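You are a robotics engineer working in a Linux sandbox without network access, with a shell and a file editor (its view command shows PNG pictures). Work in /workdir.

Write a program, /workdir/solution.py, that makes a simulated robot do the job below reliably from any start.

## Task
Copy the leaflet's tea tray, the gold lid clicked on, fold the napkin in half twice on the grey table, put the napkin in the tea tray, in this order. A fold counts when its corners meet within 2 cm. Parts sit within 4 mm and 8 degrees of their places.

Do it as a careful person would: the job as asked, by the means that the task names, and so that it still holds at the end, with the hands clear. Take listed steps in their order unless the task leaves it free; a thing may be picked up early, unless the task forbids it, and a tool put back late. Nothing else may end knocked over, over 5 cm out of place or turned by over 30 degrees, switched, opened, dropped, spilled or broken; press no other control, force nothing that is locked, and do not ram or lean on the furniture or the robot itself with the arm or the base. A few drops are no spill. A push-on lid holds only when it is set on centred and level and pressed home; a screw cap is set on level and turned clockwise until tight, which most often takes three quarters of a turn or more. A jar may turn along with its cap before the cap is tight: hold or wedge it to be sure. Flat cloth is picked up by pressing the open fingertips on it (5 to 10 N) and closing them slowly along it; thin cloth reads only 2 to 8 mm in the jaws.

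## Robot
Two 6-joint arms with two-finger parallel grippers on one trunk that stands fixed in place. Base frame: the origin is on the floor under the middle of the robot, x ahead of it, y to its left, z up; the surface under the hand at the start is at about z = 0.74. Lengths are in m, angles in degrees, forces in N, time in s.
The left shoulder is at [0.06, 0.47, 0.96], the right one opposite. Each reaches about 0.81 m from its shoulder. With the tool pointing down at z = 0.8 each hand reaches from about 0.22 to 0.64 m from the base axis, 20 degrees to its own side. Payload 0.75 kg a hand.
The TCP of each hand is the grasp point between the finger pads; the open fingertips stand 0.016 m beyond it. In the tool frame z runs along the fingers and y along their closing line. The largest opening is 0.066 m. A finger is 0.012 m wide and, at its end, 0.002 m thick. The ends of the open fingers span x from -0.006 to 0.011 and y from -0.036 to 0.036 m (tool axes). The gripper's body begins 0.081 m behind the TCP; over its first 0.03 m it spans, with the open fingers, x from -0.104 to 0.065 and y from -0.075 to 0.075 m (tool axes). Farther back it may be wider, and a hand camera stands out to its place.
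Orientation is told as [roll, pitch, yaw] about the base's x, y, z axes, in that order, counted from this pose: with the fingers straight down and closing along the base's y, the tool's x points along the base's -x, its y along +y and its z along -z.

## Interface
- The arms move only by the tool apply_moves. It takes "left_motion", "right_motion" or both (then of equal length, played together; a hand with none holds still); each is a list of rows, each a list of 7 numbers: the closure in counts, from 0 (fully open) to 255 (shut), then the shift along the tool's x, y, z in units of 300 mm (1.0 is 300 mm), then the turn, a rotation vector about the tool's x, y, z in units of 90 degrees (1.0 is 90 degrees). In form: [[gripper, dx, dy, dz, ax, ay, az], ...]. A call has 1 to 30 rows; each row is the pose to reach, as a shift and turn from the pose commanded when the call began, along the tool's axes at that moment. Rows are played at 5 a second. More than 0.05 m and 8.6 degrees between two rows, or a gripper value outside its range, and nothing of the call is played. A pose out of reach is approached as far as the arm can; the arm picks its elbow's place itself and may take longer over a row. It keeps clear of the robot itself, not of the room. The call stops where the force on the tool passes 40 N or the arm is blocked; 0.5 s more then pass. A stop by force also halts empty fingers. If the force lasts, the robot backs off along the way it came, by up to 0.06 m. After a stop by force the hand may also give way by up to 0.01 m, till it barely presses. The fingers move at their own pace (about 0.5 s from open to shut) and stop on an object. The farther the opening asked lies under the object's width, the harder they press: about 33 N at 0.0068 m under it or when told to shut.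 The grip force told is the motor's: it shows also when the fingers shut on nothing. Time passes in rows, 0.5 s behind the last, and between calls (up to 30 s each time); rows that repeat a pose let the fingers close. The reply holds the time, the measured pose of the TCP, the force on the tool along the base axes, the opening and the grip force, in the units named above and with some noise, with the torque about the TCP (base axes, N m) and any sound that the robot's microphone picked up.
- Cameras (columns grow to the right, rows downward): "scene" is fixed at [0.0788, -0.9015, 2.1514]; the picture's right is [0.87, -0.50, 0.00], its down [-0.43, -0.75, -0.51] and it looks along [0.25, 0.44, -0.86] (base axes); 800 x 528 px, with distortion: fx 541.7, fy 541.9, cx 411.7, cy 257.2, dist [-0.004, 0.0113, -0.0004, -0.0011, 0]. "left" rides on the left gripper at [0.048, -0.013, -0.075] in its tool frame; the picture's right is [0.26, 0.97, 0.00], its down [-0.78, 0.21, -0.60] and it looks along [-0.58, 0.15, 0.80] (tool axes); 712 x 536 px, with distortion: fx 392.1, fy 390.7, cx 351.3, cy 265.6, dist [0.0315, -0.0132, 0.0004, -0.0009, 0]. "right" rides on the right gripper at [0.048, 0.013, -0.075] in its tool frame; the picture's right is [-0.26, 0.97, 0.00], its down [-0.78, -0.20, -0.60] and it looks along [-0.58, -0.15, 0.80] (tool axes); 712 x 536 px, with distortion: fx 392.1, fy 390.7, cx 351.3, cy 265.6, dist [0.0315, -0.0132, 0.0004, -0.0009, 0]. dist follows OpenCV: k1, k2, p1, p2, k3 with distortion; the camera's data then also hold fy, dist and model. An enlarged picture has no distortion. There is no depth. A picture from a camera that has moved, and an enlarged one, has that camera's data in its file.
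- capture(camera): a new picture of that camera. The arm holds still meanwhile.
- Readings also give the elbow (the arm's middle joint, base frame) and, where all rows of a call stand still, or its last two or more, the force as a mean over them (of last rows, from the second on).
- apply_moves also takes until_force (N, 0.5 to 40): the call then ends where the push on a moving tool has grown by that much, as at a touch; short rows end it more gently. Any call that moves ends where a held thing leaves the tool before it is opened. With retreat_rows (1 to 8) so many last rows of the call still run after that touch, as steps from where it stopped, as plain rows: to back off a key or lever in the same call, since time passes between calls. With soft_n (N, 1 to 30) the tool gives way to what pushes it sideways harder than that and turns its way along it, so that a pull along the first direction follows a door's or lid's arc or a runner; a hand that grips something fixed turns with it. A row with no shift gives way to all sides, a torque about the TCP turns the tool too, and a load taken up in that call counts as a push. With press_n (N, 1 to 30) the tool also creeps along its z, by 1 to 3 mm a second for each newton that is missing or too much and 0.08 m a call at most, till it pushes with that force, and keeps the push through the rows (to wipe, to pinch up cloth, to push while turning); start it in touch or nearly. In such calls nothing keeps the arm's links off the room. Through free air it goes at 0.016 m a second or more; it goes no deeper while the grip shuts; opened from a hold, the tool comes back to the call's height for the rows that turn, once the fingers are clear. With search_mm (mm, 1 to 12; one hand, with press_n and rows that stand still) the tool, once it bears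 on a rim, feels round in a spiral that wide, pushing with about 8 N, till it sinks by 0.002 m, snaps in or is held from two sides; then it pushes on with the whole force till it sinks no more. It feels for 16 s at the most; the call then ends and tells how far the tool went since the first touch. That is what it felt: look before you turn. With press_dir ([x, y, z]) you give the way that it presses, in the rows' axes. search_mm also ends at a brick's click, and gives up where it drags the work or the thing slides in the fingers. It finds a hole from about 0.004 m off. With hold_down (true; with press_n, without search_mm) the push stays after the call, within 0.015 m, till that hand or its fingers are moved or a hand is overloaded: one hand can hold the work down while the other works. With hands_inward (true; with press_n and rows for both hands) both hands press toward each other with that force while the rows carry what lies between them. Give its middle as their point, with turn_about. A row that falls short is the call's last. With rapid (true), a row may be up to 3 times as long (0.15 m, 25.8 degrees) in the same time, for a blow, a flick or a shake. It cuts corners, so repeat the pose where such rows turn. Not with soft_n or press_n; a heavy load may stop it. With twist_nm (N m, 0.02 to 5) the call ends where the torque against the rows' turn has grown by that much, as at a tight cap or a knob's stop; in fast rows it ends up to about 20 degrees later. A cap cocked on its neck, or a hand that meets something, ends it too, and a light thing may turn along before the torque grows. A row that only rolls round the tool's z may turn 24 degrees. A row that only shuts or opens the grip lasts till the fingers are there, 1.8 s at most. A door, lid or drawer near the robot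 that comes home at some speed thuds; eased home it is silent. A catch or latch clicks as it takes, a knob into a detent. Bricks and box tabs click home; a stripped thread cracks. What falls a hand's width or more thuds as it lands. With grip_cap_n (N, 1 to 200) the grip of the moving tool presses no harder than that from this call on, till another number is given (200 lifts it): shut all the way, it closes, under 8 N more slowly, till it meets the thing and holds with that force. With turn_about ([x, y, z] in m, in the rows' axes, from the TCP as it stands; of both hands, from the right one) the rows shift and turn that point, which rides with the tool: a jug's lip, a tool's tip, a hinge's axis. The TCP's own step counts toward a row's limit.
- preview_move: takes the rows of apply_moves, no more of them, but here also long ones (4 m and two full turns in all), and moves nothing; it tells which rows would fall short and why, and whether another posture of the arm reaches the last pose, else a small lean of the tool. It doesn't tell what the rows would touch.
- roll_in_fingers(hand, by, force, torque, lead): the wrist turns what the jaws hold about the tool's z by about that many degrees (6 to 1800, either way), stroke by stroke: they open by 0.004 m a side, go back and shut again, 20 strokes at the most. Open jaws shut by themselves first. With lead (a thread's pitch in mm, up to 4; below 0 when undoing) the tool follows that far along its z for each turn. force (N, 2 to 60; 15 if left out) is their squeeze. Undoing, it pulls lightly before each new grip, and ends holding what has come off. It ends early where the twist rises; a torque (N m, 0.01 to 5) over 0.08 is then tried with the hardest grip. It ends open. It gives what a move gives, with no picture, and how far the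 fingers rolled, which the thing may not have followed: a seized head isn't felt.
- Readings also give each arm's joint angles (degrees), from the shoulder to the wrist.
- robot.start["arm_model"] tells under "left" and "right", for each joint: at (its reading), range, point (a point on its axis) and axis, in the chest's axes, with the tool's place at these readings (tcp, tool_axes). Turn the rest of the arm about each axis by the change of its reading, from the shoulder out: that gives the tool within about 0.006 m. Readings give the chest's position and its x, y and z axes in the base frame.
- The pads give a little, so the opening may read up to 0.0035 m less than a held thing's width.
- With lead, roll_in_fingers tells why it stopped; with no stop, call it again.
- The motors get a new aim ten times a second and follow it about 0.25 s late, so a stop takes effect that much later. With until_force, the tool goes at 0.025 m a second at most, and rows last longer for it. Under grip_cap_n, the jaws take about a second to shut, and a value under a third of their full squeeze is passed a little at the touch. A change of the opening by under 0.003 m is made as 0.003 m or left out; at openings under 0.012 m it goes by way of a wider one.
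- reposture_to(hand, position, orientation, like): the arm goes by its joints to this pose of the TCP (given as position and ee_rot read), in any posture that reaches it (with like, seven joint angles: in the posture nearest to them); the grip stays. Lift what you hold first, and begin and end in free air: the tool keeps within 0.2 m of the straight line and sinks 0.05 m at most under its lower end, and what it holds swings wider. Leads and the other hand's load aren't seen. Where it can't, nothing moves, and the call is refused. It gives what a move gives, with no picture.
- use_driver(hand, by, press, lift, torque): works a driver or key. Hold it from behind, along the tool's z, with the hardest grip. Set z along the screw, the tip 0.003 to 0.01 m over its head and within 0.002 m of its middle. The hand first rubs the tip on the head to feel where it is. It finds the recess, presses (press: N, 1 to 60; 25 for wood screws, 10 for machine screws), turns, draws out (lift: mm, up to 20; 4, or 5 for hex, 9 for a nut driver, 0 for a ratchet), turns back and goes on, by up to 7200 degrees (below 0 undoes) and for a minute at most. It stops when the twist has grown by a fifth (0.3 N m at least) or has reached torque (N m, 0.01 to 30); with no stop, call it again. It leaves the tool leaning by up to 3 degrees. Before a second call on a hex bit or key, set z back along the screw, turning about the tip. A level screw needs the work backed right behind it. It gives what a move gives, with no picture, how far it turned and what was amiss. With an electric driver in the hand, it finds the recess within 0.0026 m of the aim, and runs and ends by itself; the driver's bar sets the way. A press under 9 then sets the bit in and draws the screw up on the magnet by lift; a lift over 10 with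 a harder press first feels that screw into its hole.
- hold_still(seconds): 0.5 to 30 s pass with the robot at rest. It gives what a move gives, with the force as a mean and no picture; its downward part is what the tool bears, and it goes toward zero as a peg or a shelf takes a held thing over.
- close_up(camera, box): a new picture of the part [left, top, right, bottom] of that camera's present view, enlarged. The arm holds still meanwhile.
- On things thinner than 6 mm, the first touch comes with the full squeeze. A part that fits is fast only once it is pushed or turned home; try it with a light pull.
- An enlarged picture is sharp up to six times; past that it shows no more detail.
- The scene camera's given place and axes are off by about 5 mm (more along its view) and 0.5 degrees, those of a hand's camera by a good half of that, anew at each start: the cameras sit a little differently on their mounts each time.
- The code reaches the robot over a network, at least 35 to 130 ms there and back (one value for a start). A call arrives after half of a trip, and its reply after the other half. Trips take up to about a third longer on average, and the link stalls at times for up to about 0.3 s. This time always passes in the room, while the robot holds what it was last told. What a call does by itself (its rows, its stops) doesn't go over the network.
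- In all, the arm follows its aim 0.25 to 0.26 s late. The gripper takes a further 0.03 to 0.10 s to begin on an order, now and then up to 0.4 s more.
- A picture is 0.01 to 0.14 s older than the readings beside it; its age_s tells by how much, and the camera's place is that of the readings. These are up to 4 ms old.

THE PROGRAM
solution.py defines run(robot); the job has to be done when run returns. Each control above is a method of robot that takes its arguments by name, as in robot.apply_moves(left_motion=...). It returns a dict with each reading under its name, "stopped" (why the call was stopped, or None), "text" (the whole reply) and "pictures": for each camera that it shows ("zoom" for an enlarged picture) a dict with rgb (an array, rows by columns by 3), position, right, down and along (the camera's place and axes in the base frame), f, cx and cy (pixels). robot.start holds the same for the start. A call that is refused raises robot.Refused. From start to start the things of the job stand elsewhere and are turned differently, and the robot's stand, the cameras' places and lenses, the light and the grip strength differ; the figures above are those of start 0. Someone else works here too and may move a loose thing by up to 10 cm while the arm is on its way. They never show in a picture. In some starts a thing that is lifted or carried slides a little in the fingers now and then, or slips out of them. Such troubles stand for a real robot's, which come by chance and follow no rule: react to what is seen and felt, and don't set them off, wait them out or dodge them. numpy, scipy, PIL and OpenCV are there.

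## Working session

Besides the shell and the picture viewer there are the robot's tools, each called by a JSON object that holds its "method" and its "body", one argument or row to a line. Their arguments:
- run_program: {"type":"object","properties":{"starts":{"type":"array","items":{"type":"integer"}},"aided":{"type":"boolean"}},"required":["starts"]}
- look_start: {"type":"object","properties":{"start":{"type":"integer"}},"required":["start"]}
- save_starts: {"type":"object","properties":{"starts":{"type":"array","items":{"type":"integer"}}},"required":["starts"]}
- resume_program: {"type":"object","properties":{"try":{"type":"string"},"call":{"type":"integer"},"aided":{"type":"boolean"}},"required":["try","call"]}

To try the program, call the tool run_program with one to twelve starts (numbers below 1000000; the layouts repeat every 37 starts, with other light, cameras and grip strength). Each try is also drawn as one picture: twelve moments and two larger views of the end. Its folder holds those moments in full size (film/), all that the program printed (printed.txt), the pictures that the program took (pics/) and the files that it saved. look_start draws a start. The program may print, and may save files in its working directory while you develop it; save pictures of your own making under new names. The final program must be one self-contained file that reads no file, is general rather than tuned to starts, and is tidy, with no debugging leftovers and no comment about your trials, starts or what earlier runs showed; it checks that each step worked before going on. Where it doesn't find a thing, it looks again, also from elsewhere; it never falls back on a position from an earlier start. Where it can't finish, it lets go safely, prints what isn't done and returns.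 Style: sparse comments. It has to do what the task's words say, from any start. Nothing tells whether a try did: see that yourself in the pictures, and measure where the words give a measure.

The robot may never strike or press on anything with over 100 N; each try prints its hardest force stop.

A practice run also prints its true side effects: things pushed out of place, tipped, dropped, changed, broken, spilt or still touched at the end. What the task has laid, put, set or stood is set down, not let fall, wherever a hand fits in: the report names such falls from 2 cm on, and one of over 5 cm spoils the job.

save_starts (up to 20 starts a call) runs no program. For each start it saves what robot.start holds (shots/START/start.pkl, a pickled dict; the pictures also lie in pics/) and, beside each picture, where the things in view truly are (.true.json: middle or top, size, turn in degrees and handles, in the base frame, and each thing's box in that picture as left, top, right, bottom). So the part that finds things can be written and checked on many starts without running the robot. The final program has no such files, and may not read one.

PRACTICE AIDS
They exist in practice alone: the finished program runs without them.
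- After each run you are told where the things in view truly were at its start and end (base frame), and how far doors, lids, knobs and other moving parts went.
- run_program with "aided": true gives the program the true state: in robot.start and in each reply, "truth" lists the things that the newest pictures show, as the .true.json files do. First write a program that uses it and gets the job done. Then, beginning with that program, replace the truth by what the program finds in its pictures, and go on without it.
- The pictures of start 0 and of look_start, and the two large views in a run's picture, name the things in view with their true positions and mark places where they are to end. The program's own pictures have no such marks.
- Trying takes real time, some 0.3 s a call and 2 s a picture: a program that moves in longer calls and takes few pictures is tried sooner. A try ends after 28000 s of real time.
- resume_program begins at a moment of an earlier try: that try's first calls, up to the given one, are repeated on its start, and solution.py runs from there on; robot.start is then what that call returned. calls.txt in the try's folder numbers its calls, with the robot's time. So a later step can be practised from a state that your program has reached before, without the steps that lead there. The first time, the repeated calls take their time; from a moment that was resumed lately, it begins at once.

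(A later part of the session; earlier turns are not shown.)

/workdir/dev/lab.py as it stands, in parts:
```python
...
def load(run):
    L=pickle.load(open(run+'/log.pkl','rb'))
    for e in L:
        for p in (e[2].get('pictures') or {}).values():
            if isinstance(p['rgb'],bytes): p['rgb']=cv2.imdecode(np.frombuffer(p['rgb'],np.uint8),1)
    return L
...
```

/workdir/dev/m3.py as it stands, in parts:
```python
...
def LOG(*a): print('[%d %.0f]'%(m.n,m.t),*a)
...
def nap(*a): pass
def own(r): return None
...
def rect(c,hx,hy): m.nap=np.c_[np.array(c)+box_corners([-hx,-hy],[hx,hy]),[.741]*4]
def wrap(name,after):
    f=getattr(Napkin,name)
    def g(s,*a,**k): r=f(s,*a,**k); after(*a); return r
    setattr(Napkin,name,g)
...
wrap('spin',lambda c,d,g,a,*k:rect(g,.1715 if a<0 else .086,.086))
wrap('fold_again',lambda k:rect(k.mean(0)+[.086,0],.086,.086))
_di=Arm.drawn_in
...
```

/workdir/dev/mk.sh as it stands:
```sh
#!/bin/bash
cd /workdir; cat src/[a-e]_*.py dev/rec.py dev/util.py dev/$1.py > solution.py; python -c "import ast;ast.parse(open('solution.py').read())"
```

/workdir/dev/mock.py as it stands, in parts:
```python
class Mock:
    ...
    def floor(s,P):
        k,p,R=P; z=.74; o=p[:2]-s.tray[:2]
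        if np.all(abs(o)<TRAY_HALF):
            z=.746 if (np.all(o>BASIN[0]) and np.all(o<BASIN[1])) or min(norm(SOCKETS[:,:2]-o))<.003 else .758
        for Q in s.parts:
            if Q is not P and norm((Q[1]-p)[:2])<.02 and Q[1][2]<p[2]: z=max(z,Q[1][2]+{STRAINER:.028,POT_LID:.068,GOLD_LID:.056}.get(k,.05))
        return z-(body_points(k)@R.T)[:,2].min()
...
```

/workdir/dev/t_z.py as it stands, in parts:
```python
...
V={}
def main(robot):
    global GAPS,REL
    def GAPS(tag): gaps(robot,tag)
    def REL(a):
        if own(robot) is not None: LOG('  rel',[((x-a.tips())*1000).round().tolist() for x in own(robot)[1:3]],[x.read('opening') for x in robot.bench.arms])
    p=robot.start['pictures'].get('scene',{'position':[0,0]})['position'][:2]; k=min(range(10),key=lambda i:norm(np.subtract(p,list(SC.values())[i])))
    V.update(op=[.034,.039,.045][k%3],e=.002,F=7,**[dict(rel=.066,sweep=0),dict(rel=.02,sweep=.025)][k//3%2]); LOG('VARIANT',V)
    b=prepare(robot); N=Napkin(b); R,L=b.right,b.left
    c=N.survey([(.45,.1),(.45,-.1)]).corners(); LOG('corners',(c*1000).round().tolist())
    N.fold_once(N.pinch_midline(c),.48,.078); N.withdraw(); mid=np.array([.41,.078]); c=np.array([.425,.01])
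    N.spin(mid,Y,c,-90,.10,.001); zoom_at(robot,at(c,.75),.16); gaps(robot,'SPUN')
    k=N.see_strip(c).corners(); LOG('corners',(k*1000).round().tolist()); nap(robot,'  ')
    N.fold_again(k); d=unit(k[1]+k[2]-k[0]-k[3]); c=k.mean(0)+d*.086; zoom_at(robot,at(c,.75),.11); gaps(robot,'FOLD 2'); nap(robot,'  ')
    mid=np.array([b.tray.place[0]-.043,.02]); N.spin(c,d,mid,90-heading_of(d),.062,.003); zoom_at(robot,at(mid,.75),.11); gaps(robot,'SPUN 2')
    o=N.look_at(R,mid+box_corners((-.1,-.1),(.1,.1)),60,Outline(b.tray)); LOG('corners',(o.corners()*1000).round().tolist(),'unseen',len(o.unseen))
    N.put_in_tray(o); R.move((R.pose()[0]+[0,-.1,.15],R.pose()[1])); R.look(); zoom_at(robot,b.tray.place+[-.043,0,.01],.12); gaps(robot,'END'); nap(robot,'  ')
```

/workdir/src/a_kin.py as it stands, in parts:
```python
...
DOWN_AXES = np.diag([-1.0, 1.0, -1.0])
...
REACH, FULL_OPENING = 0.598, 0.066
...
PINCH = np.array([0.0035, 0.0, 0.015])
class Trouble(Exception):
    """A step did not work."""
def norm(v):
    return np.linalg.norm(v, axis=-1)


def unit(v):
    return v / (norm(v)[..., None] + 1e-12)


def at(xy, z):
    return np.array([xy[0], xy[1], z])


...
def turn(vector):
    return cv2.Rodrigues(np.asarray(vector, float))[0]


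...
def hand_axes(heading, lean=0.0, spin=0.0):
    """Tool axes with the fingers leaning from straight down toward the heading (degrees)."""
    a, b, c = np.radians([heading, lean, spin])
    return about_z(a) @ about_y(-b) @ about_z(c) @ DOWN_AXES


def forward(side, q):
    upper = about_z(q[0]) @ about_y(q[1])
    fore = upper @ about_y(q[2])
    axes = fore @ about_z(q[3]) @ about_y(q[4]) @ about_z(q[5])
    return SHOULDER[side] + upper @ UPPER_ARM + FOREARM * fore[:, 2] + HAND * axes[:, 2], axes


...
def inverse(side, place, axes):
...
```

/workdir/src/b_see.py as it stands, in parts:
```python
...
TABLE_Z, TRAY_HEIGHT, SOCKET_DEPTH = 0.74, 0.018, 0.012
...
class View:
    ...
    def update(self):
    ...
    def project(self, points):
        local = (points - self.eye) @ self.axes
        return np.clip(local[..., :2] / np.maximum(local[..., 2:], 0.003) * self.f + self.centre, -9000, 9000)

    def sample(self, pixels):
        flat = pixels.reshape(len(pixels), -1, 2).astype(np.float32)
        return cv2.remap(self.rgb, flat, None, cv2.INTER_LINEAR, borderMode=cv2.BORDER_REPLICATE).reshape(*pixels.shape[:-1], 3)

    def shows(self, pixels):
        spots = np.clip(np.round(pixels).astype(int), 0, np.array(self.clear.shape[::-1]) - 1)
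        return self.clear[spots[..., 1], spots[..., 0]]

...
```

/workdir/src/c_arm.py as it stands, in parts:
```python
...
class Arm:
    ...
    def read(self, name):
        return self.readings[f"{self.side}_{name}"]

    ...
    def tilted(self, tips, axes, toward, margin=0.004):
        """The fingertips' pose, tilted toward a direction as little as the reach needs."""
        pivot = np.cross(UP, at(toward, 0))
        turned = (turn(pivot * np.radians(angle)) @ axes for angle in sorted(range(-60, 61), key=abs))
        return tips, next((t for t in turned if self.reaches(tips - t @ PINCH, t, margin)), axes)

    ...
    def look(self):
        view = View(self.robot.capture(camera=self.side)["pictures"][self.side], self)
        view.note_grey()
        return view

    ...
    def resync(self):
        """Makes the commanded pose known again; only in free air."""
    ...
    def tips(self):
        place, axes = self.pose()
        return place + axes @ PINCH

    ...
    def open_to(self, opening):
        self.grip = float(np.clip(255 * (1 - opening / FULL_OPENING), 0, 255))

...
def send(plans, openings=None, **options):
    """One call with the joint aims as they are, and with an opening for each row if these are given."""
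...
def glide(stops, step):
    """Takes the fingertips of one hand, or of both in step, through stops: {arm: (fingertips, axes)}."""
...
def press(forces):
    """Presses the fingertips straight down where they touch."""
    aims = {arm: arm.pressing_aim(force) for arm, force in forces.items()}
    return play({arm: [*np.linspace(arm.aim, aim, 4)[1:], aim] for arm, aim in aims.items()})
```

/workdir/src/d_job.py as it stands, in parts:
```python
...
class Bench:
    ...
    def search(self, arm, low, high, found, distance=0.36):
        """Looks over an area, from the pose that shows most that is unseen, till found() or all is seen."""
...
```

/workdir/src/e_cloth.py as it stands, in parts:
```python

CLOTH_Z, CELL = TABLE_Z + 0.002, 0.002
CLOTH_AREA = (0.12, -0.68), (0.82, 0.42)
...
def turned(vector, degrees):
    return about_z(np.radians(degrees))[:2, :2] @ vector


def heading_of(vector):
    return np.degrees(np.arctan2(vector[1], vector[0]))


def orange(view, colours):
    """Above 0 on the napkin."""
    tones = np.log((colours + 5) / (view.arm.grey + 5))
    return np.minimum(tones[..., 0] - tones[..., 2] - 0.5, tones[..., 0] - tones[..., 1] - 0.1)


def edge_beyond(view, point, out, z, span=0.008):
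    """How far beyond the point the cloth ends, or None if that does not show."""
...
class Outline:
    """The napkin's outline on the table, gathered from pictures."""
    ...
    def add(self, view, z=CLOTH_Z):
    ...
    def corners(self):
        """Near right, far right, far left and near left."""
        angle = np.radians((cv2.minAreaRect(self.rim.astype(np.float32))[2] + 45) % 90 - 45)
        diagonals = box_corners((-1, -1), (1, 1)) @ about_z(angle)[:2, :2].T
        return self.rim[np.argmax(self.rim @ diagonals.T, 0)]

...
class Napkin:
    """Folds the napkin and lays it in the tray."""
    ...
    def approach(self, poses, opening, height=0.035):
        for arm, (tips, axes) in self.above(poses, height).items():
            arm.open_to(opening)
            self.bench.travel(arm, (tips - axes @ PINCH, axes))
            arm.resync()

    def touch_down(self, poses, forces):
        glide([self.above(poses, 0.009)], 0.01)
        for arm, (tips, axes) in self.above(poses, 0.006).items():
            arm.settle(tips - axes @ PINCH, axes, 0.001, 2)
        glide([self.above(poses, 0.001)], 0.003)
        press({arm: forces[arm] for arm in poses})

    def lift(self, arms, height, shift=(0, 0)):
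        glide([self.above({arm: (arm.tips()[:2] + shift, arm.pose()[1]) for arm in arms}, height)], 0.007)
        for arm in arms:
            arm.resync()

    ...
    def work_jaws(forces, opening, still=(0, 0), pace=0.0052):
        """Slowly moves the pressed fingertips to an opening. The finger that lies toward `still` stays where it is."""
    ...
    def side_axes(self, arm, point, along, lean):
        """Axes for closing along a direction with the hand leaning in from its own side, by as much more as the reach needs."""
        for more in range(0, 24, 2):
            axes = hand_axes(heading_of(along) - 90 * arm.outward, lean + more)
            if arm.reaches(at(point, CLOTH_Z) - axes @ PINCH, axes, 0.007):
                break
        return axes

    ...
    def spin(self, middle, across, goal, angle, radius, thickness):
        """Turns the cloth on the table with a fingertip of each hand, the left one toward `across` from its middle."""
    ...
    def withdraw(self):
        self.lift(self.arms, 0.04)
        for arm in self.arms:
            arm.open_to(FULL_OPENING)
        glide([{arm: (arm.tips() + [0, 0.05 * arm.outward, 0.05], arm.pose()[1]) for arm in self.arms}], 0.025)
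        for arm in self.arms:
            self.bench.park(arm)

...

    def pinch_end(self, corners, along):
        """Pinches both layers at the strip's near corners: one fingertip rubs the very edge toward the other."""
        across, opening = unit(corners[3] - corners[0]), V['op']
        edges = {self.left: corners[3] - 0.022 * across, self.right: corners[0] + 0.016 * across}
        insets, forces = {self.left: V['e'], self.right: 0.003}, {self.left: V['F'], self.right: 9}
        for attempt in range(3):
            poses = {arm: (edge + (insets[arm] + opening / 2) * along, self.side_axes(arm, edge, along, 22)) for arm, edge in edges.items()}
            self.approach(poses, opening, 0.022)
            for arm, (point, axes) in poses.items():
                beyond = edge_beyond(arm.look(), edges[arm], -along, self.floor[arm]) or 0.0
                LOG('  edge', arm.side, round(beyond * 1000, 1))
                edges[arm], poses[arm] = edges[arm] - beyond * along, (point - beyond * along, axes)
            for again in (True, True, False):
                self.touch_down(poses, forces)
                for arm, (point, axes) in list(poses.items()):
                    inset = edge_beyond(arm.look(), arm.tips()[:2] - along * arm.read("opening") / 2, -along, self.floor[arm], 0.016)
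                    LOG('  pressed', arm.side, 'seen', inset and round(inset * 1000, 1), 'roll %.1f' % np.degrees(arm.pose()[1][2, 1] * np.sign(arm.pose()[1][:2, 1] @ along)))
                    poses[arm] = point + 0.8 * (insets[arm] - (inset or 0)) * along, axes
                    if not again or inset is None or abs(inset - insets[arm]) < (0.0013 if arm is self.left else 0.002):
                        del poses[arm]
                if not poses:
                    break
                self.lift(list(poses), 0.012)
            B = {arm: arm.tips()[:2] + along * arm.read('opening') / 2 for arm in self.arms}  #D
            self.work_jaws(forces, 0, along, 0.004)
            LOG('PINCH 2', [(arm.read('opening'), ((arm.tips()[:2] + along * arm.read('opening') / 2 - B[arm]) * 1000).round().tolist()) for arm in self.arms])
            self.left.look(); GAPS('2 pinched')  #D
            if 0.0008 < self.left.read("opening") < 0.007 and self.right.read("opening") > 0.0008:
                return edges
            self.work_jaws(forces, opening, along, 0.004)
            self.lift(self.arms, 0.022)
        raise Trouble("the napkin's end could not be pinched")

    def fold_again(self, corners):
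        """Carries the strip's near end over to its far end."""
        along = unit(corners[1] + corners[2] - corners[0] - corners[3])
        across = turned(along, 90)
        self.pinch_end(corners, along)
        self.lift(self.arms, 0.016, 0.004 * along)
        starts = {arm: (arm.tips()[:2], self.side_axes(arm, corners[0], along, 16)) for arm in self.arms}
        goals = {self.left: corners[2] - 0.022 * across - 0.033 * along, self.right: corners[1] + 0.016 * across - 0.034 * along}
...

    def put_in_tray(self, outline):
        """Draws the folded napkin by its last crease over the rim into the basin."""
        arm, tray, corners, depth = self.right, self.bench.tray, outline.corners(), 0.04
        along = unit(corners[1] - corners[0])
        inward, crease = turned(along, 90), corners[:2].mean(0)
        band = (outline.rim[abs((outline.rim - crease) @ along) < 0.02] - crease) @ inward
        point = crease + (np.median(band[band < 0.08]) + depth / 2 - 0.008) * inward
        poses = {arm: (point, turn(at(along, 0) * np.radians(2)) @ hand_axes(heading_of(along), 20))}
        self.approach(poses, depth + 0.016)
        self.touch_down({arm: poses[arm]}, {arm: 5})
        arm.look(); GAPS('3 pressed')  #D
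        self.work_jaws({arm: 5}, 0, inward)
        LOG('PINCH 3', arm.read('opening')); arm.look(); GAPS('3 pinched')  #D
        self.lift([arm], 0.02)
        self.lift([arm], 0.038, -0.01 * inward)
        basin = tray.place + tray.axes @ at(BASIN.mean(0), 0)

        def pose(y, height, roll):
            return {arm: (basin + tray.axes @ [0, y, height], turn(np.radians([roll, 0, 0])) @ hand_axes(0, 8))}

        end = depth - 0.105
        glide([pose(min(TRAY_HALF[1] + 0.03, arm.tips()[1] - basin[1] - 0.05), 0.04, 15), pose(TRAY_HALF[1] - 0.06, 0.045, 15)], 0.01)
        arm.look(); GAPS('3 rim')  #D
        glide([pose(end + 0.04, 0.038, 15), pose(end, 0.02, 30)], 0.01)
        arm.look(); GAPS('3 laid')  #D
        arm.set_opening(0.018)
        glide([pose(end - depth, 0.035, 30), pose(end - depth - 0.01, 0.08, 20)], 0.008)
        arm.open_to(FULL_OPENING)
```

```bash
cd /workdir; cat > dev/e21.py <<'E'
exec(open('/workdir/dev/lab.py').read())
run,s,a,b=sys.argv[1],sys.argv[2],int(sys.argv[3]),int(sys.argv[4])
L=pickle.load(open(f'/workdir/runs/{run}_start{s}/log.pkl','rb'))
for name,kw,d,l in L:
    if a<=d.get('n',0)<=b and 'left_position' in d:
        out=[]
        for h in('left','right'):
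            ax=Rotation.from_euler('xyz',d[h+'_ee_rot'],degrees=True).as_matrix()@DOWN_AXES
            p,ax=forward(h,inverse(h,np.array(d[h+'_position']),ax)+d['arms'][h][0]); out+=[h[0],((p+ax@PINCH)*1000).round().astype(int).tolist(),'z',ax[:,2].round(2).tolist(),d[h+'_opening'],np.round(d[h+'_wrist_force']).astype(int).tolist()]
        t=[x for x in d.get('truth') or [] if x['name']=='napkin' and 'own_corners' in x]
        print(d['n'],*out,t and (np.array(t[0]['own_corners'])*1000).round().astype(int).tolist())
E
python dev/e21.py 031 197 84 98; python dev/e21.py 031 86 92 106
```

```text
84 l [273, 42, 744] z [0.06, -0.38, -0.92] 0.045 [-3, 6, 15] r [296, -72, 744] z [-0.05, 0.38, -0.92] 0.045 [-2, -4, 14] [[595, 106, 742], [256, 70, 741], [248, 61, 741], [586, 103, 741]]
86 l [293, 45, 744] z [0.05, -0.38, -0.92] 0.0053 [-4, 7, 13] r [317, -69, 744] z [-0.06, 0.38, -0.92] 0.0062 [-4, -7, 16] [[591, 104, 742], [293, 49, 782], [288, 60, 749], [582, 101, 741]]
88 l [299, 46, 756] z [0.05, -0.37, -0.93] 0.0022 [0, 2, -3] r [323, -70, 756] z [-0.06, 0.37, -0.93] 0.0019 [0, -2, -2] [[591, 105, 742], [302, 58, 791], [298, 62, 758], [582, 102, 741]]
89 l [448, 70, 840] z [0.07, -0.31, -0.95] 0.0022 [-6, 14, -1] r [472, -65, 840] z [-0.02, 0.33, -0.94] 0.0019 [-2, -14, 0] [[596, 109, 742], [451, 76, 870], [446, 87, 843], [587, 104, 741]]
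91 l [559, 67, 761] z [0.07, -0.31, -0.95] 0.0025 [-15, 11, -1] r [605, -65, 768] z [0.28, 0.35, -0.89] 0.0019 [16, -3, 0] [[592, 110, 742], [561, 72, 791], [560, 82, 763], [585, 105, 741]]
93 l [569, 91, 755] z [0.07, -0.28, -0.96] 0.0205 [-2, 2, 0] r [569, -28, 759] z [0.27, 0.33, -0.91] 0.0198 [5, 5, 0] [[594, 109, 742], [540, 76, 758], [545, 75, 754], [586, 104, 741]]
95 l [587, 91, 781] z [0.16, -0.26, -0.95] 0.0205 [0, 0, -2] r [595, -30, 782] z [0.35, 0.33, -0.88] 0.0198 [1, 0, -3] [[593, 110, 742], [554, 81, 752], [565, 84, 755], [584, 105, 741]]
97 l [587, 92, 775] z [0.16, -0.26, -0.95] 0.0205 [1, -1, 0] r [596, -30, 779] z [0.35, 0.33, -0.88] 0.0198 [-4, -5, 0] [[593, 110, 742], [554, 81, 752], [565, 84, 755], [584, 105, 741]]
98 l [585, 142, 824] z [0.16, -0.25, -0.95] 0.066 [6, -4, -1] r [595, -80, 828] z [0.35, 0.33, -0.87] 0.066 [7, 5, -1] [[593, 110, 742], [554, 81, 752], [565, 84, 755], [584, 105, 741]]
92 l [275, 43, 745] z [0.04, -0.38, -0.93] 0.0449 [-2, 4, 14] r [295, -70, 744] z [-0.03, 0.38, -0.92] 0.0452 [-1, -4, 15] [[599, 100, 742], [262, 71, 741], [253, 62, 741], [589, 96, 741]]
94 l [297, 47, 744] z [0.04, -0.37, -0.93] 0.0027 [-3, 1, 13] r [316, -69, 744] z [-0.04, 0.38, -0.93] 0.0054 [-3, -1, 15] [[598, 98, 742], [294, 67, 776], [286, 61, 741], [588, 94, 741]]
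96 l [302, 47, 756] z [0.04, -0.37, -0.93] 0.0027 [0, -1, -3] r [322, -69, 756] z [-0.04, 0.38, -0.93] 0.0017 [0, 0, -2] [[598, 98, 742], [301, 67, 789], [293, 62, 752], [588, 94, 741]]
97 l [448, 76, 832] z [0.04, -0.27, -0.96] 0.0027 [-4, 3, 0] r [469, -73, 832] z [-0.01, 0.28, -0.96] 0.0017 [-5, -4, 0] [[598, 102, 742], [453, 70, 861], [449, 83, 830], [589, 97, 741]]
99 l [570, 81, 750] z [0.11, -0.27, -0.96] 0.0027 [1, 3, 2] r [599, -65, 755] z [0.28, 0.31, -0.91] 0.0017 [4, -5, 2] [[594, 106, 742], [571, 76, 780], [571, 88, 748], [585, 100, 741]]
101 l [568, 86, 747] z [0.1, -0.26, -0.96] 0.066 [-3, 2, 2] r [600, -64, 755] z [0.3, 0.3, -0.91] 0.0653 [9, -1, 6] [[589, 106, 742], [545, 70, 757], [558, 75, 744], [580, 100, 741]]
103 l [575, 89, 781] z [0.1, -0.26, -0.96] 0.066 [2, 1, -3] r [593, -60, 780] z [0.25, 0.3, -0.92] 0.066 [-6, -8, 2] [[590, 107, 742], [546, 70, 758], [559, 76, 744], [581, 100, 741]]
105 l [576, 89, 783] z [0.1, -0.26, -0.96] 0.066 [-5, 4, -1] r [593, -60, 780] z [0.25, 0.3, -0.92] 0.066 [-2, -1, -1] [[590, 107, 742], [546, 70, 757], [559, 76, 744], [581, 100, 741]]
106 l [575, 139, 833] z [0.1, -0.26, -0.96] 0.066 [8, -6, -1] r [593, -109, 829] z [0.25, 0.3, -0.92] 0.066 [8, 5, -1] [[590, 107, 742], [546, 70, 757], [559, 76, 744], [581, 100, 741]]
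```

```bash
cd /workdir; cat > dev/e22.py <<'E'
exec(open('/workdir/dev/lab.py').read())
import re
for dd in sorted(glob.glob(f'/workdir/runs/{sys.argv[1]}_start*')):
    T=open(dd+'/log.txt').read().split('\n'); print(dd[-4:],[l for l in T if 'VARIANT' in l][0][14:90])
    L=pickle.load(open(dd+'/log.pkl','rb')); R={d['n']:d for name,kw,d,l in L if 'n' in d}
    for i,l in enumerate(T):
        if '2 pinched' in l:
            n=int(l[1:].split()[0]); seen=[re.search(r'seen (\S+)',x).group(1) for x in T[:i] if 'pressed left' in x][-1]
            for m in [k for k in range(n-3,n+4) if k in R and 'left_position' in R[k]][:4]:
                d=R[m]; h='left'; ax=Rotation.from_euler('xyz',d[h+'_ee_rot'],degrees=True).as_matrix()@DOWN_AXES
                p,ax=forward(h,inverse(h,np.array(d[h+'_position']),ax)+d['arms'][h][0]); tp=p+ax@PINCH
                t=[x for x in d.get('truth') or [] if x['name']=='napkin' and 'own_corners' in x]
                if t: k=np.array(t[0]['own_corners']); print('   ',m,'seen',seen,'op',d['left_opening'],d['right_opening'],'top',((k[1]-tp)*1000).round().astype(int).tolist(),'bottom',((k[2]-tp)*1000).round().astype(int).tolist(),'Fy',d['left_wrist_force'][1],d['right_wrist_force'][1])
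E
python dev/e22.py 031
```

```text
rt12 {'op': 0.034, 'e': 0.002, 'F': 7, 'rel': 0.066, 'sweep': 0}
    81 seen 3.0 op 0.0038 0.0038 top [-12, 12, -3] bottom [-32, 13, -3] Fy 5.3 -6.3
    83 seen 3.0 op 0.0023 0.0 top [-10, 12, -4] bottom [-37, 13, -15] Fy 0.1 -0.7
    84 seen 3.0 op 0.0023 0.0 top [-10, 13, -4] bottom [-37, 14, -16] Fy 0.3 0.6
t123 {'op': 0.034, 'e': 0.002, 'F': 7, 'rel': 0.02, 'sweep': 0.025}
    87 seen 2.6 op 0.0337 0.0335 top [-15, 22, -6] bottom [-20, 15, -7] Fy 3.2 -0.5
    89 seen 2.6 op 0.0028 0.0015 top [-1, 7, -7] bottom [-36, 5, -7] Fy 1.8 -0.5
    91 seen 2.6 op 0.0022 0.0015 top [0, 7, -6] bottom [-43, 9, -19] Fy 0.0 -0.1
    92 seen 2.6 op 0.0018 0.0015 top [-5, -20, -9] bottom [-119, -125, -92] Fy 14.4 -14.1
t160 {'op': 0.039, 'e': 0.002, 'F': 7, 'rel': 0.02, 'sweep': 0.025}
    83 seen 1.4 op 0.0018 0.0065 top [-1, 10, -3] bottom [-40, 4, -3] Fy 1.8 -4.4
    85 seen 1.4 op 0.0018 0.0018 top [-1, 11, -3] bottom [-47, -1, -16] Fy 0.9 -0.6
    86 seen 1.4 op 0.0018 0.0022 top [-2, 9, -4] bottom [-86, -124, -99] Fy 13.8 -14.4
t197 {'op': 0.045, 'e': 0.002, 'F': 7, 'rel': 0.02, 'sweep': 0.025}
    84 seen 1.4 op 0.045 0.045 top [-17, 28, -3] bottom [-25, 19, -3] Fy 6.4 -4.2
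    86 seen 1.4 op 0.0053 0.0062 top [0, 4, 38] bottom [-5, 15, 5] Fy 7.4 -7.3
    88 seen 1.4 op 0.0022 0.0019 top [3, 12, 35] bottom [-1, 16, 2] Fy 2.2 -2.0
    89 seen 1.4 op 0.0022 0.0019 top [3, 6, 30] bottom [-2, 17, 3] Fy 13.8 -13.5
t234 {'op': 0.034, 'e': 0.002, 'F': 7, 'rel': 0.066, 'sweep': 0}
    82 seen 1.8 op 0.0084 0.0 top [-10, 15, 2] bottom [-33, 6, -4] Fy 4.5 -3.7
    84 seen 1.8 op 0.0329 0.0338 top [-5, 21, 5] bottom [-23, 11, -5] Fy -1.8 2.5
    85 seen 1.8 op 0.0336 0.0343 top [-14, 23, -14] bottom [-26, 12, -20] Fy -2.0 2.0
    86 seen 1.8 op 0.0336 0.0343 top [-3, 21, -16] bottom [-15, 10, -22] Fy -4.0 1.7
    97 seen 3.0 op 0.0019 0.0053 top [-12, 5, -3] bottom [-38, 6, -4] Fy 4.4 -4.1
    99 seen 3.0 op 0.0019 0.0 top [-5, 13, -10] bottom [-45, 15, -15] Fy 0.5 -0.8
    100 seen 3.0 op 0.0019 0.0 top [-5, 13, -10] bottom [-45, 15, -16] Fy 0.0 -0.4
t271 {'op': 0.039, 'e': 0.002, 'F': 7, 'rel': 0.066, 'sweep': 0}
    92 seen 2.2 op 0.0389 0.0389 top [-14, 26, -2] bottom [-21, 19, -3] Fy 1.1 -1.1
    94 seen 2.2 op 0.0076 0.0056 top [3, 14, 4] bottom [-34, 9, -3] Fy 4.6 -5.0
    96 seen 2.2 op 0.0389 0.0381 top [-3, 15, 4] bottom [-20, 16, -3] Fy -1.0 2.4
    97 seen 2.2 op 0.0395 0.0386 top [-9, 19, -14] bottom [-22, 15, -21] Fy -3.0 3.0
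    111 seen 1.4 op 0.0081 0.0042 top [3, 7, 2] bottom [-36, 5, -3] Fy 5.2 -6.2
    113 seen 1.4 op 0.0381 0.0389 top [-10, 13, -3] bottom [-30, 12, -4] Fy -0.6 3.0
    114 seen 1.4 op 0.0389 0.0392 top [-10, 12, -19] bottom [-30, 12, -20] Fy -3.2 1.7
    115 seen 1.4 op 0.0389 0.0392 top [2, 11, -20] bottom [-18, 11, -21] Fy -3.3 2.2
    139 seen -1.4 op 0.0389 0.0392 top [-10, 15, -3] bottom [-21, 14, -4] Fy 2.2 0.4
    141 seen -1.4 op 0.0017 0.0022 top [1, 7, -3] bottom [-39, 3, 3] Fy 4.4 -6.9
    143 seen -1.4 op 0.0017 0.0022 top [2, 7, -3] bottom [-49, -1, -16] Fy 0.0 -0.6
    144 seen -1.4 op 0.0017 0.002 top [1, 4, -3] bottom [-88, -124, -102] Fy 13.1 -14.4
t308 {'op': 0.045, 'e': 0.002, 'F': 7, 'rel': 0.066, 'sweep': 0}
    81 seen 1.8 op 0.0112 0.005 top [-3, 6, 21] bottom [-8, 15, 0] Fy -1.5 0.9
    83 seen 1.8 op 0.0454 0.0439 top [-11, 21, 8] bottom [-19, 19, -1] Fy -3.1 3.1
    84 seen 1.8 op 0.0454 0.0446 top [-18, 19, -14] bottom [-25, 16, -22] Fy -3.9 2.4
    85 seen 1.8 op 0.0454 0.0446 top [-7, 15, -13] bottom [-14, 12, -21] Fy -3.5 1.9
    107 seen 2.2 op 0.045 0.0446 top [-19, 16, 4] bottom [-26, 12, -5] Fy 1.0 -0.7
    109 seen 2.2 op 0.0047 0.0079 top [-7, 13, 4] bottom [-5, 10, -2] Fy 5.7 -5.9
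    111 seen 2.2 op 0.0025 0.0025 top [-2, 15, 8] bottom [-2, 8, 1] Fy 0.4 -0.7
    112 seen 2.2 op 0.0022 0.0022 top [-2, 12, 11] bottom [-1, 9, 4] Fy 16.4 -16.6
t345 {'op': 0.034, 'e': 0.002, 'F': 7, 'rel': 0.02, 'sweep': 0.025}
    87 seen 3.0 op 0.0018 0.0025 top [-13, 11, -4] bottom [-35, 13, -4] Fy 9.2 -6.7
    89 seen 3.0 op 0.0016 0.0003 top [-13, 11, -3] bottom [-40, 21, -14] Fy -0.6 -1.1
rt49 {'op': 0.039, 'e': 0.002, 'F': 7, 'rel': 0.066, 'sweep': 0}
    84 seen 3.0 op 0.0389 0.0383 top [-11, 22, -3] bottom [-20, 14, -6] Fy 1.5 -1.5
    86 seen 3.0 op 0.0059 0.0077 top [3, 13, 0] bottom [-10, 14, -5] Fy 2.1 -1.5
    88 seen 3.0 op 0.002 0.002 top [3, 12, -1] bottom [-36, 3, -17] Fy 0.4 0.5
    89 seen 3.0 op 0.002 0.0018 top [3, 7, -8] bottom [-51, -69, -100] Fy 13.0 -13.3
rt86 {'op': 0.045, 'e': 0.002, 'F': 7, 'rel': 0.066, 'sweep': 0}
    92 seen -0.2 op 0.0449 0.0452 top [-13, 28, -4] bottom [-22, 19, -4] Fy 3.9 -3.6
    94 seen -0.2 op 0.0027 0.0054 top [-3, 20, 32] bottom [-11, 14, -3] Fy 1.4 -1.4
    96 seen -0.2 op 0.0027 0.0017 top [-1, 20, 33] bottom [-9, 15, -4] Fy -0.8 0.4
    97 seen -0.2 op 0.0027 0.0017 top [5, -6, 29] bottom [1, 7, -2] Fy 3.1 -3.6
```

```bash
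cd /workdir; python - <<'E'
p='src/e_cloth.py'; s=open(p).read()
old=s[s.index("    def pinch_end(self"):s.index("    def put_in_tray(self")]
s=s.replace(old,'''    def pinch_end(self, corners, along):
        """Pinches both layers at the strip's near corners: one fingertip rubs the very edge toward the other."""
        across, opening = turned(along, 90), V['op']
        edges = {self.left: corners[3] - INSET * across, self.right: corners[0] + 0.016 * across}
        insets, forces = {self.left: V['e'], self.right: 0.003}, {self.left: V['F'], self.right: 9}
        for attempt in range(3):
            poses = {arm: (edge + (insets[arm] + opening / 2) * along, self.side_axes(arm, edge, along, 26)) for arm, edge in edges.items()}
            self.approach(poses, opening, 0.022)
            for arm, (point, axes) in poses.items():
                view = arm.look()
                shift = -(edge_beyond(view, edges[arm], -along, self.floor[arm]) or 0.0) * along
                if arm is self.left:
                    shift += (edge_beyond(view, point + INSET * across, across, self.floor[arm]) or 0.0) * across
                LOG('  edge', arm.side, (shift * 1000).round(1))
                edges[arm], poses[arm] = edges[arm] + shift, (point + shift, axes)
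            for again in (True, True, False):
                self.touch_down(poses, forces)
                for arm, (point, axes) in list(poses.items()):
                    inset = edge_beyond(arm.look(), arm.tips()[:2] - along * arm.read("opening") / 2, -along, self.floor[arm], 0.016)
                    LOG('  pressed', arm.side, 'seen', inset and round(inset * 1000, 1), 'roll %.1f' % np.degrees(arm.pose()[1][2, 1] * np.sign(arm.pose()[1][:2, 1] @ along)))
                    poses[arm] = point + 0.6 * (insets[arm] - (inset or 0)) * along, axes
                    if not again or inset is None or abs(inset - insets[arm]) < (0.0018 if arm is self.left else 0.0025):
                        del poses[arm]
                if not poses:
                    break
                self.lift(list(poses), 0.012)
            GAPS('2 pressed')  #D
            self.work_jaws(forces, 0, along, 0.004)
            view = self.left.look()
            behind = self.left.tips()[:2] - np.linspace(0.018, 0.03, 5)[:, None, None] * along + np.linspace(0, 0.008, 5)[:, None] * across
            pixels = view.project(np.dstack([behind, np.full((5, 5), self.floor[self.left])]))
            left_behind = np.mean((orange(view, view.sample(pixels)) > 0) & view.shows(pixels))
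            LOG('PINCH 2', [arm.read('opening') for arm in self.arms], 'behind', left_behind, view.shows(pixels).mean()); REL(self.left)
            if left_behind < 0.25 and all(arm.read("opening") > 0.0008 for arm in self.arms):
                return
            self.work_jaws(forces, opening, along, 0.004)
            self.lift(self.arms, 0.022)
        raise Trouble("the napkin's end could not be pinched")

    def far_corner(self, arm, along):
        outline = Outline(self.bench.tray)
        outline.add(arm.look())
        ahead = outline.rim[(outline.rim - arm.tips()[:2]) @ along > 0.03]
        if not len(ahead):
            raise Trouble("the napkin's far end does not show")
        return ahead[np.argmax(ahead @ turned(along, 45 * arm.outward))]

    def fold_again(self, corners):
        """Raises the strip's near end, which draws the far end nearer, and carries it over to the far end."""
        along = unit(corners[1] + corners[2] - corners[0] - corners[3])
        self.pinch_end(corners, along)
        self.lift(self.arms, 0.016, 0.004 * along)
        starts = {arm: arm.tips()[:2] for arm in self.arms}
        width = norm(starts[self.left] - starts[self.right])

        def pose(points, ahead, height, tilt=0.0):
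            axes = {arm: turn(at(turned(along, 90), 0) * np.radians(tilt)) @ hand_axes(heading_of(along) - 90 * arm.outward, 26) for arm in self.arms}
            return {arm: arm.tilted(at(points[arm] + ahead * along, self.floor[arm] + height), axes[arm], along) for arm in self.arms}

        glide([pose(starts, 0, 0.06), pose(starts, -0.01, 0.155)], 0.01)
        glide([pose(starts, 0.09, 0.125)], 0.012)
        far = {arm: self.far_corner(arm, along) for arm in self.arms}
        GAPS('2 mid'); REL(self.left); LOG('  far', [(far[a] * 1000).round().tolist() for a in self.arms], FAR())  #D
        across = unit(far[self.left] - far[self.right] + 2 * width * turned(along, 90))
        along = turned(across, -90)
        goal = far[self.left] - INSET * across - 0.038 * along
        goals = {self.left: goal, self.right: goal - width * across}
        glide([pose(goals, -0.04, 0.07, V['tilt'] / 2), pose(goals, -0.008, 0.03, V['tilt']), pose(goals, 0, 0.015, V['tilt'])], 0.012)
        self.left.look(); GAPS('2 laid'); LOG('  tips', [((a.tips()[:2] - goals[a]) * 1000).round().tolist() for a in self.arms], [a.read('wrist_force') for a in self.arms]); REL(self.left)  #D
        send({arm: [arm.aim] for arm in self.arms}, [V['rel']])
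        self.left.look()  #D
        glide([pose(goals, V['sweep'], 0.015, V['tilt']), pose(goals, V['sweep'], 0.05, V['tilt'] / 2)], 0.006)
        self.left.look(); GAPS('2 free')  #D
        for arm in self.arms:
            arm.open_to(0)
            arm.resync()
        starts = {self.left: goals[self.left] - 0.004 * across, self.right: goals[self.right] + 0.008 * across}
        glide([pose(starts, -0.026, 0.05), pose(starts, -0.026, 0.005)], 0.01)
        forces = dict.fromkeys(self.arms, 3)
        press(forces)
        self.work_jaws(forces, FULL_OPENING, -along)
        self.lift(self.arms, 0.04)
        self.left.look(); GAPS('2 spread')  #D
        self.withdraw()
        return far[self.left] - 0.086 * along - 0.082 * across, along

''')
s=s.replace("CLOTH_Z, CELL = TABLE_Z + 0.002, 0.002","CLOTH_Z, CELL, INSET = TABLE_Z + 0.002, 0.002, 0.022")
open(p,'w').write(s)
p='dev/t_z.py'; s=open(p).read()
s=s.replace("global GAPS,REL","global GAPS,REL,FAR\n    def FAR(): return None if own(robot) is None else (own(robot)[[0,3],:2]*1000).round().tolist()")
s=s.replace("V.update(op=[.034,.039,.045][k%3],e=.002,F=7,**[dict(rel=.066,sweep=0),dict(rel=.02,sweep=.025)][k//3%2])","V.update(op=[.044,.047][k%2],e=.0015,F=7,tilt=[0,20,20][k%3],**[dict(rel=.066,sweep=0),dict(rel=.02,sweep=.03)][k//2%2])")
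s=s.replace("N.spin(mid,Y,c,-90,","N.spin(mid,Y,c,-95,")
s=s.replace("N.fold_again(k); d=unit(k[1]+k[2]-k[0]-k[3]); c=k.mean(0)+d*.086;","c,d=N.fold_again(k);")
s=s.replace(",.02]); N.spin(c,d,mid,90-heading_of(d)",",.01]); N.spin(c,d,mid,93-heading_of(d)")
open(p,'w').write(s)
p='dev/m3.py'; s=open(p).read()
s=s.replace("wrap('fold_again',lambda k:rect(k.mean(0)+[.086,0],.086,.086))","wrap('pinch_end',lambda k,a:rect(k.mean(0)+[-.02,0],.086,.086))\n_wj=Napkin.work_jaws\ndef wj(f,o,still=(0,0),pace=.0052):\n    _wj(f,o,still,pace)\n    if pace==.004 and o==0: m.nap[[0,3],0]+=.04\nNapkin.work_jaws=staticmethod(wj)")
open(p,'w').write(s)
E
python dev/m3.py 49 t_z 2>&1 | tail -22; dev/mk.sh t_z
```

```text
[0 0] VARIANT {'op': 0.047, 'e': 0.0015, 'F': 7, 'tilt': 20, 'rel': 0.02, 'sweep': 0.03}
[13 21] left sees tray 0.84 446
[23 35] corners [[284.0, -74.0], [622.0, -82.0], [624.0, 260.0], [284.0, 268.0]]
[26 41]   corners left [[-2.0, 0.0], [0.0, -2.0]]
[28 45]   corners right [[-2.0, -2.0], [-2.0, 0.0]]
[36 64] PINCH 1 [(0.002, np.float64(0.7387)), (0.002, np.float64(0.7389))]
[61 158] corners [[254.0, -76.0], [592.0, -72.0], [590.0, 96.0], [254.0, 96.0]]
[64 165]   edge left [-3.4  1. ]
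[65 165]   edge right [-1.8 -0. ]
[71 175]   pressed left seen -3.0 roll -0.9
[72 175]   pressed right seen -2.2 roll -1.0
[79 188]   pressed left seen -0.2 roll -0.9
[80 188]   pressed right seen None roll -1.0
[82 194] PINCH 2 [0.002, 0.002] behind 0.0 1.0
[87 210]   far [[484.0, 94.0], [486.0, -74.0]] None
[89 217]   tips [[-0.0, -0.0], [-0.0, 0.0]] [[0, 0, 0], [0, 0, 0]]
[113 299] corners [[310.0, -76.0], [480.0, -74.0], [478.0, 96.0], [308.0, 96.0]] unseen 0
[120 311] PINCH 3 0.002
real 14.209529161453247 sim 329.40000000000015 calls 131
```

```bash
cd /workdir; sed -i 's/np.linspace(0, 0.008, 5)\[:, None\] \* across/np.linspace(-0.006, 0.004, 5)[:, None] * across/' src/e_cloth.py; dev/mk.sh t_z
```

```text
(no output)
```

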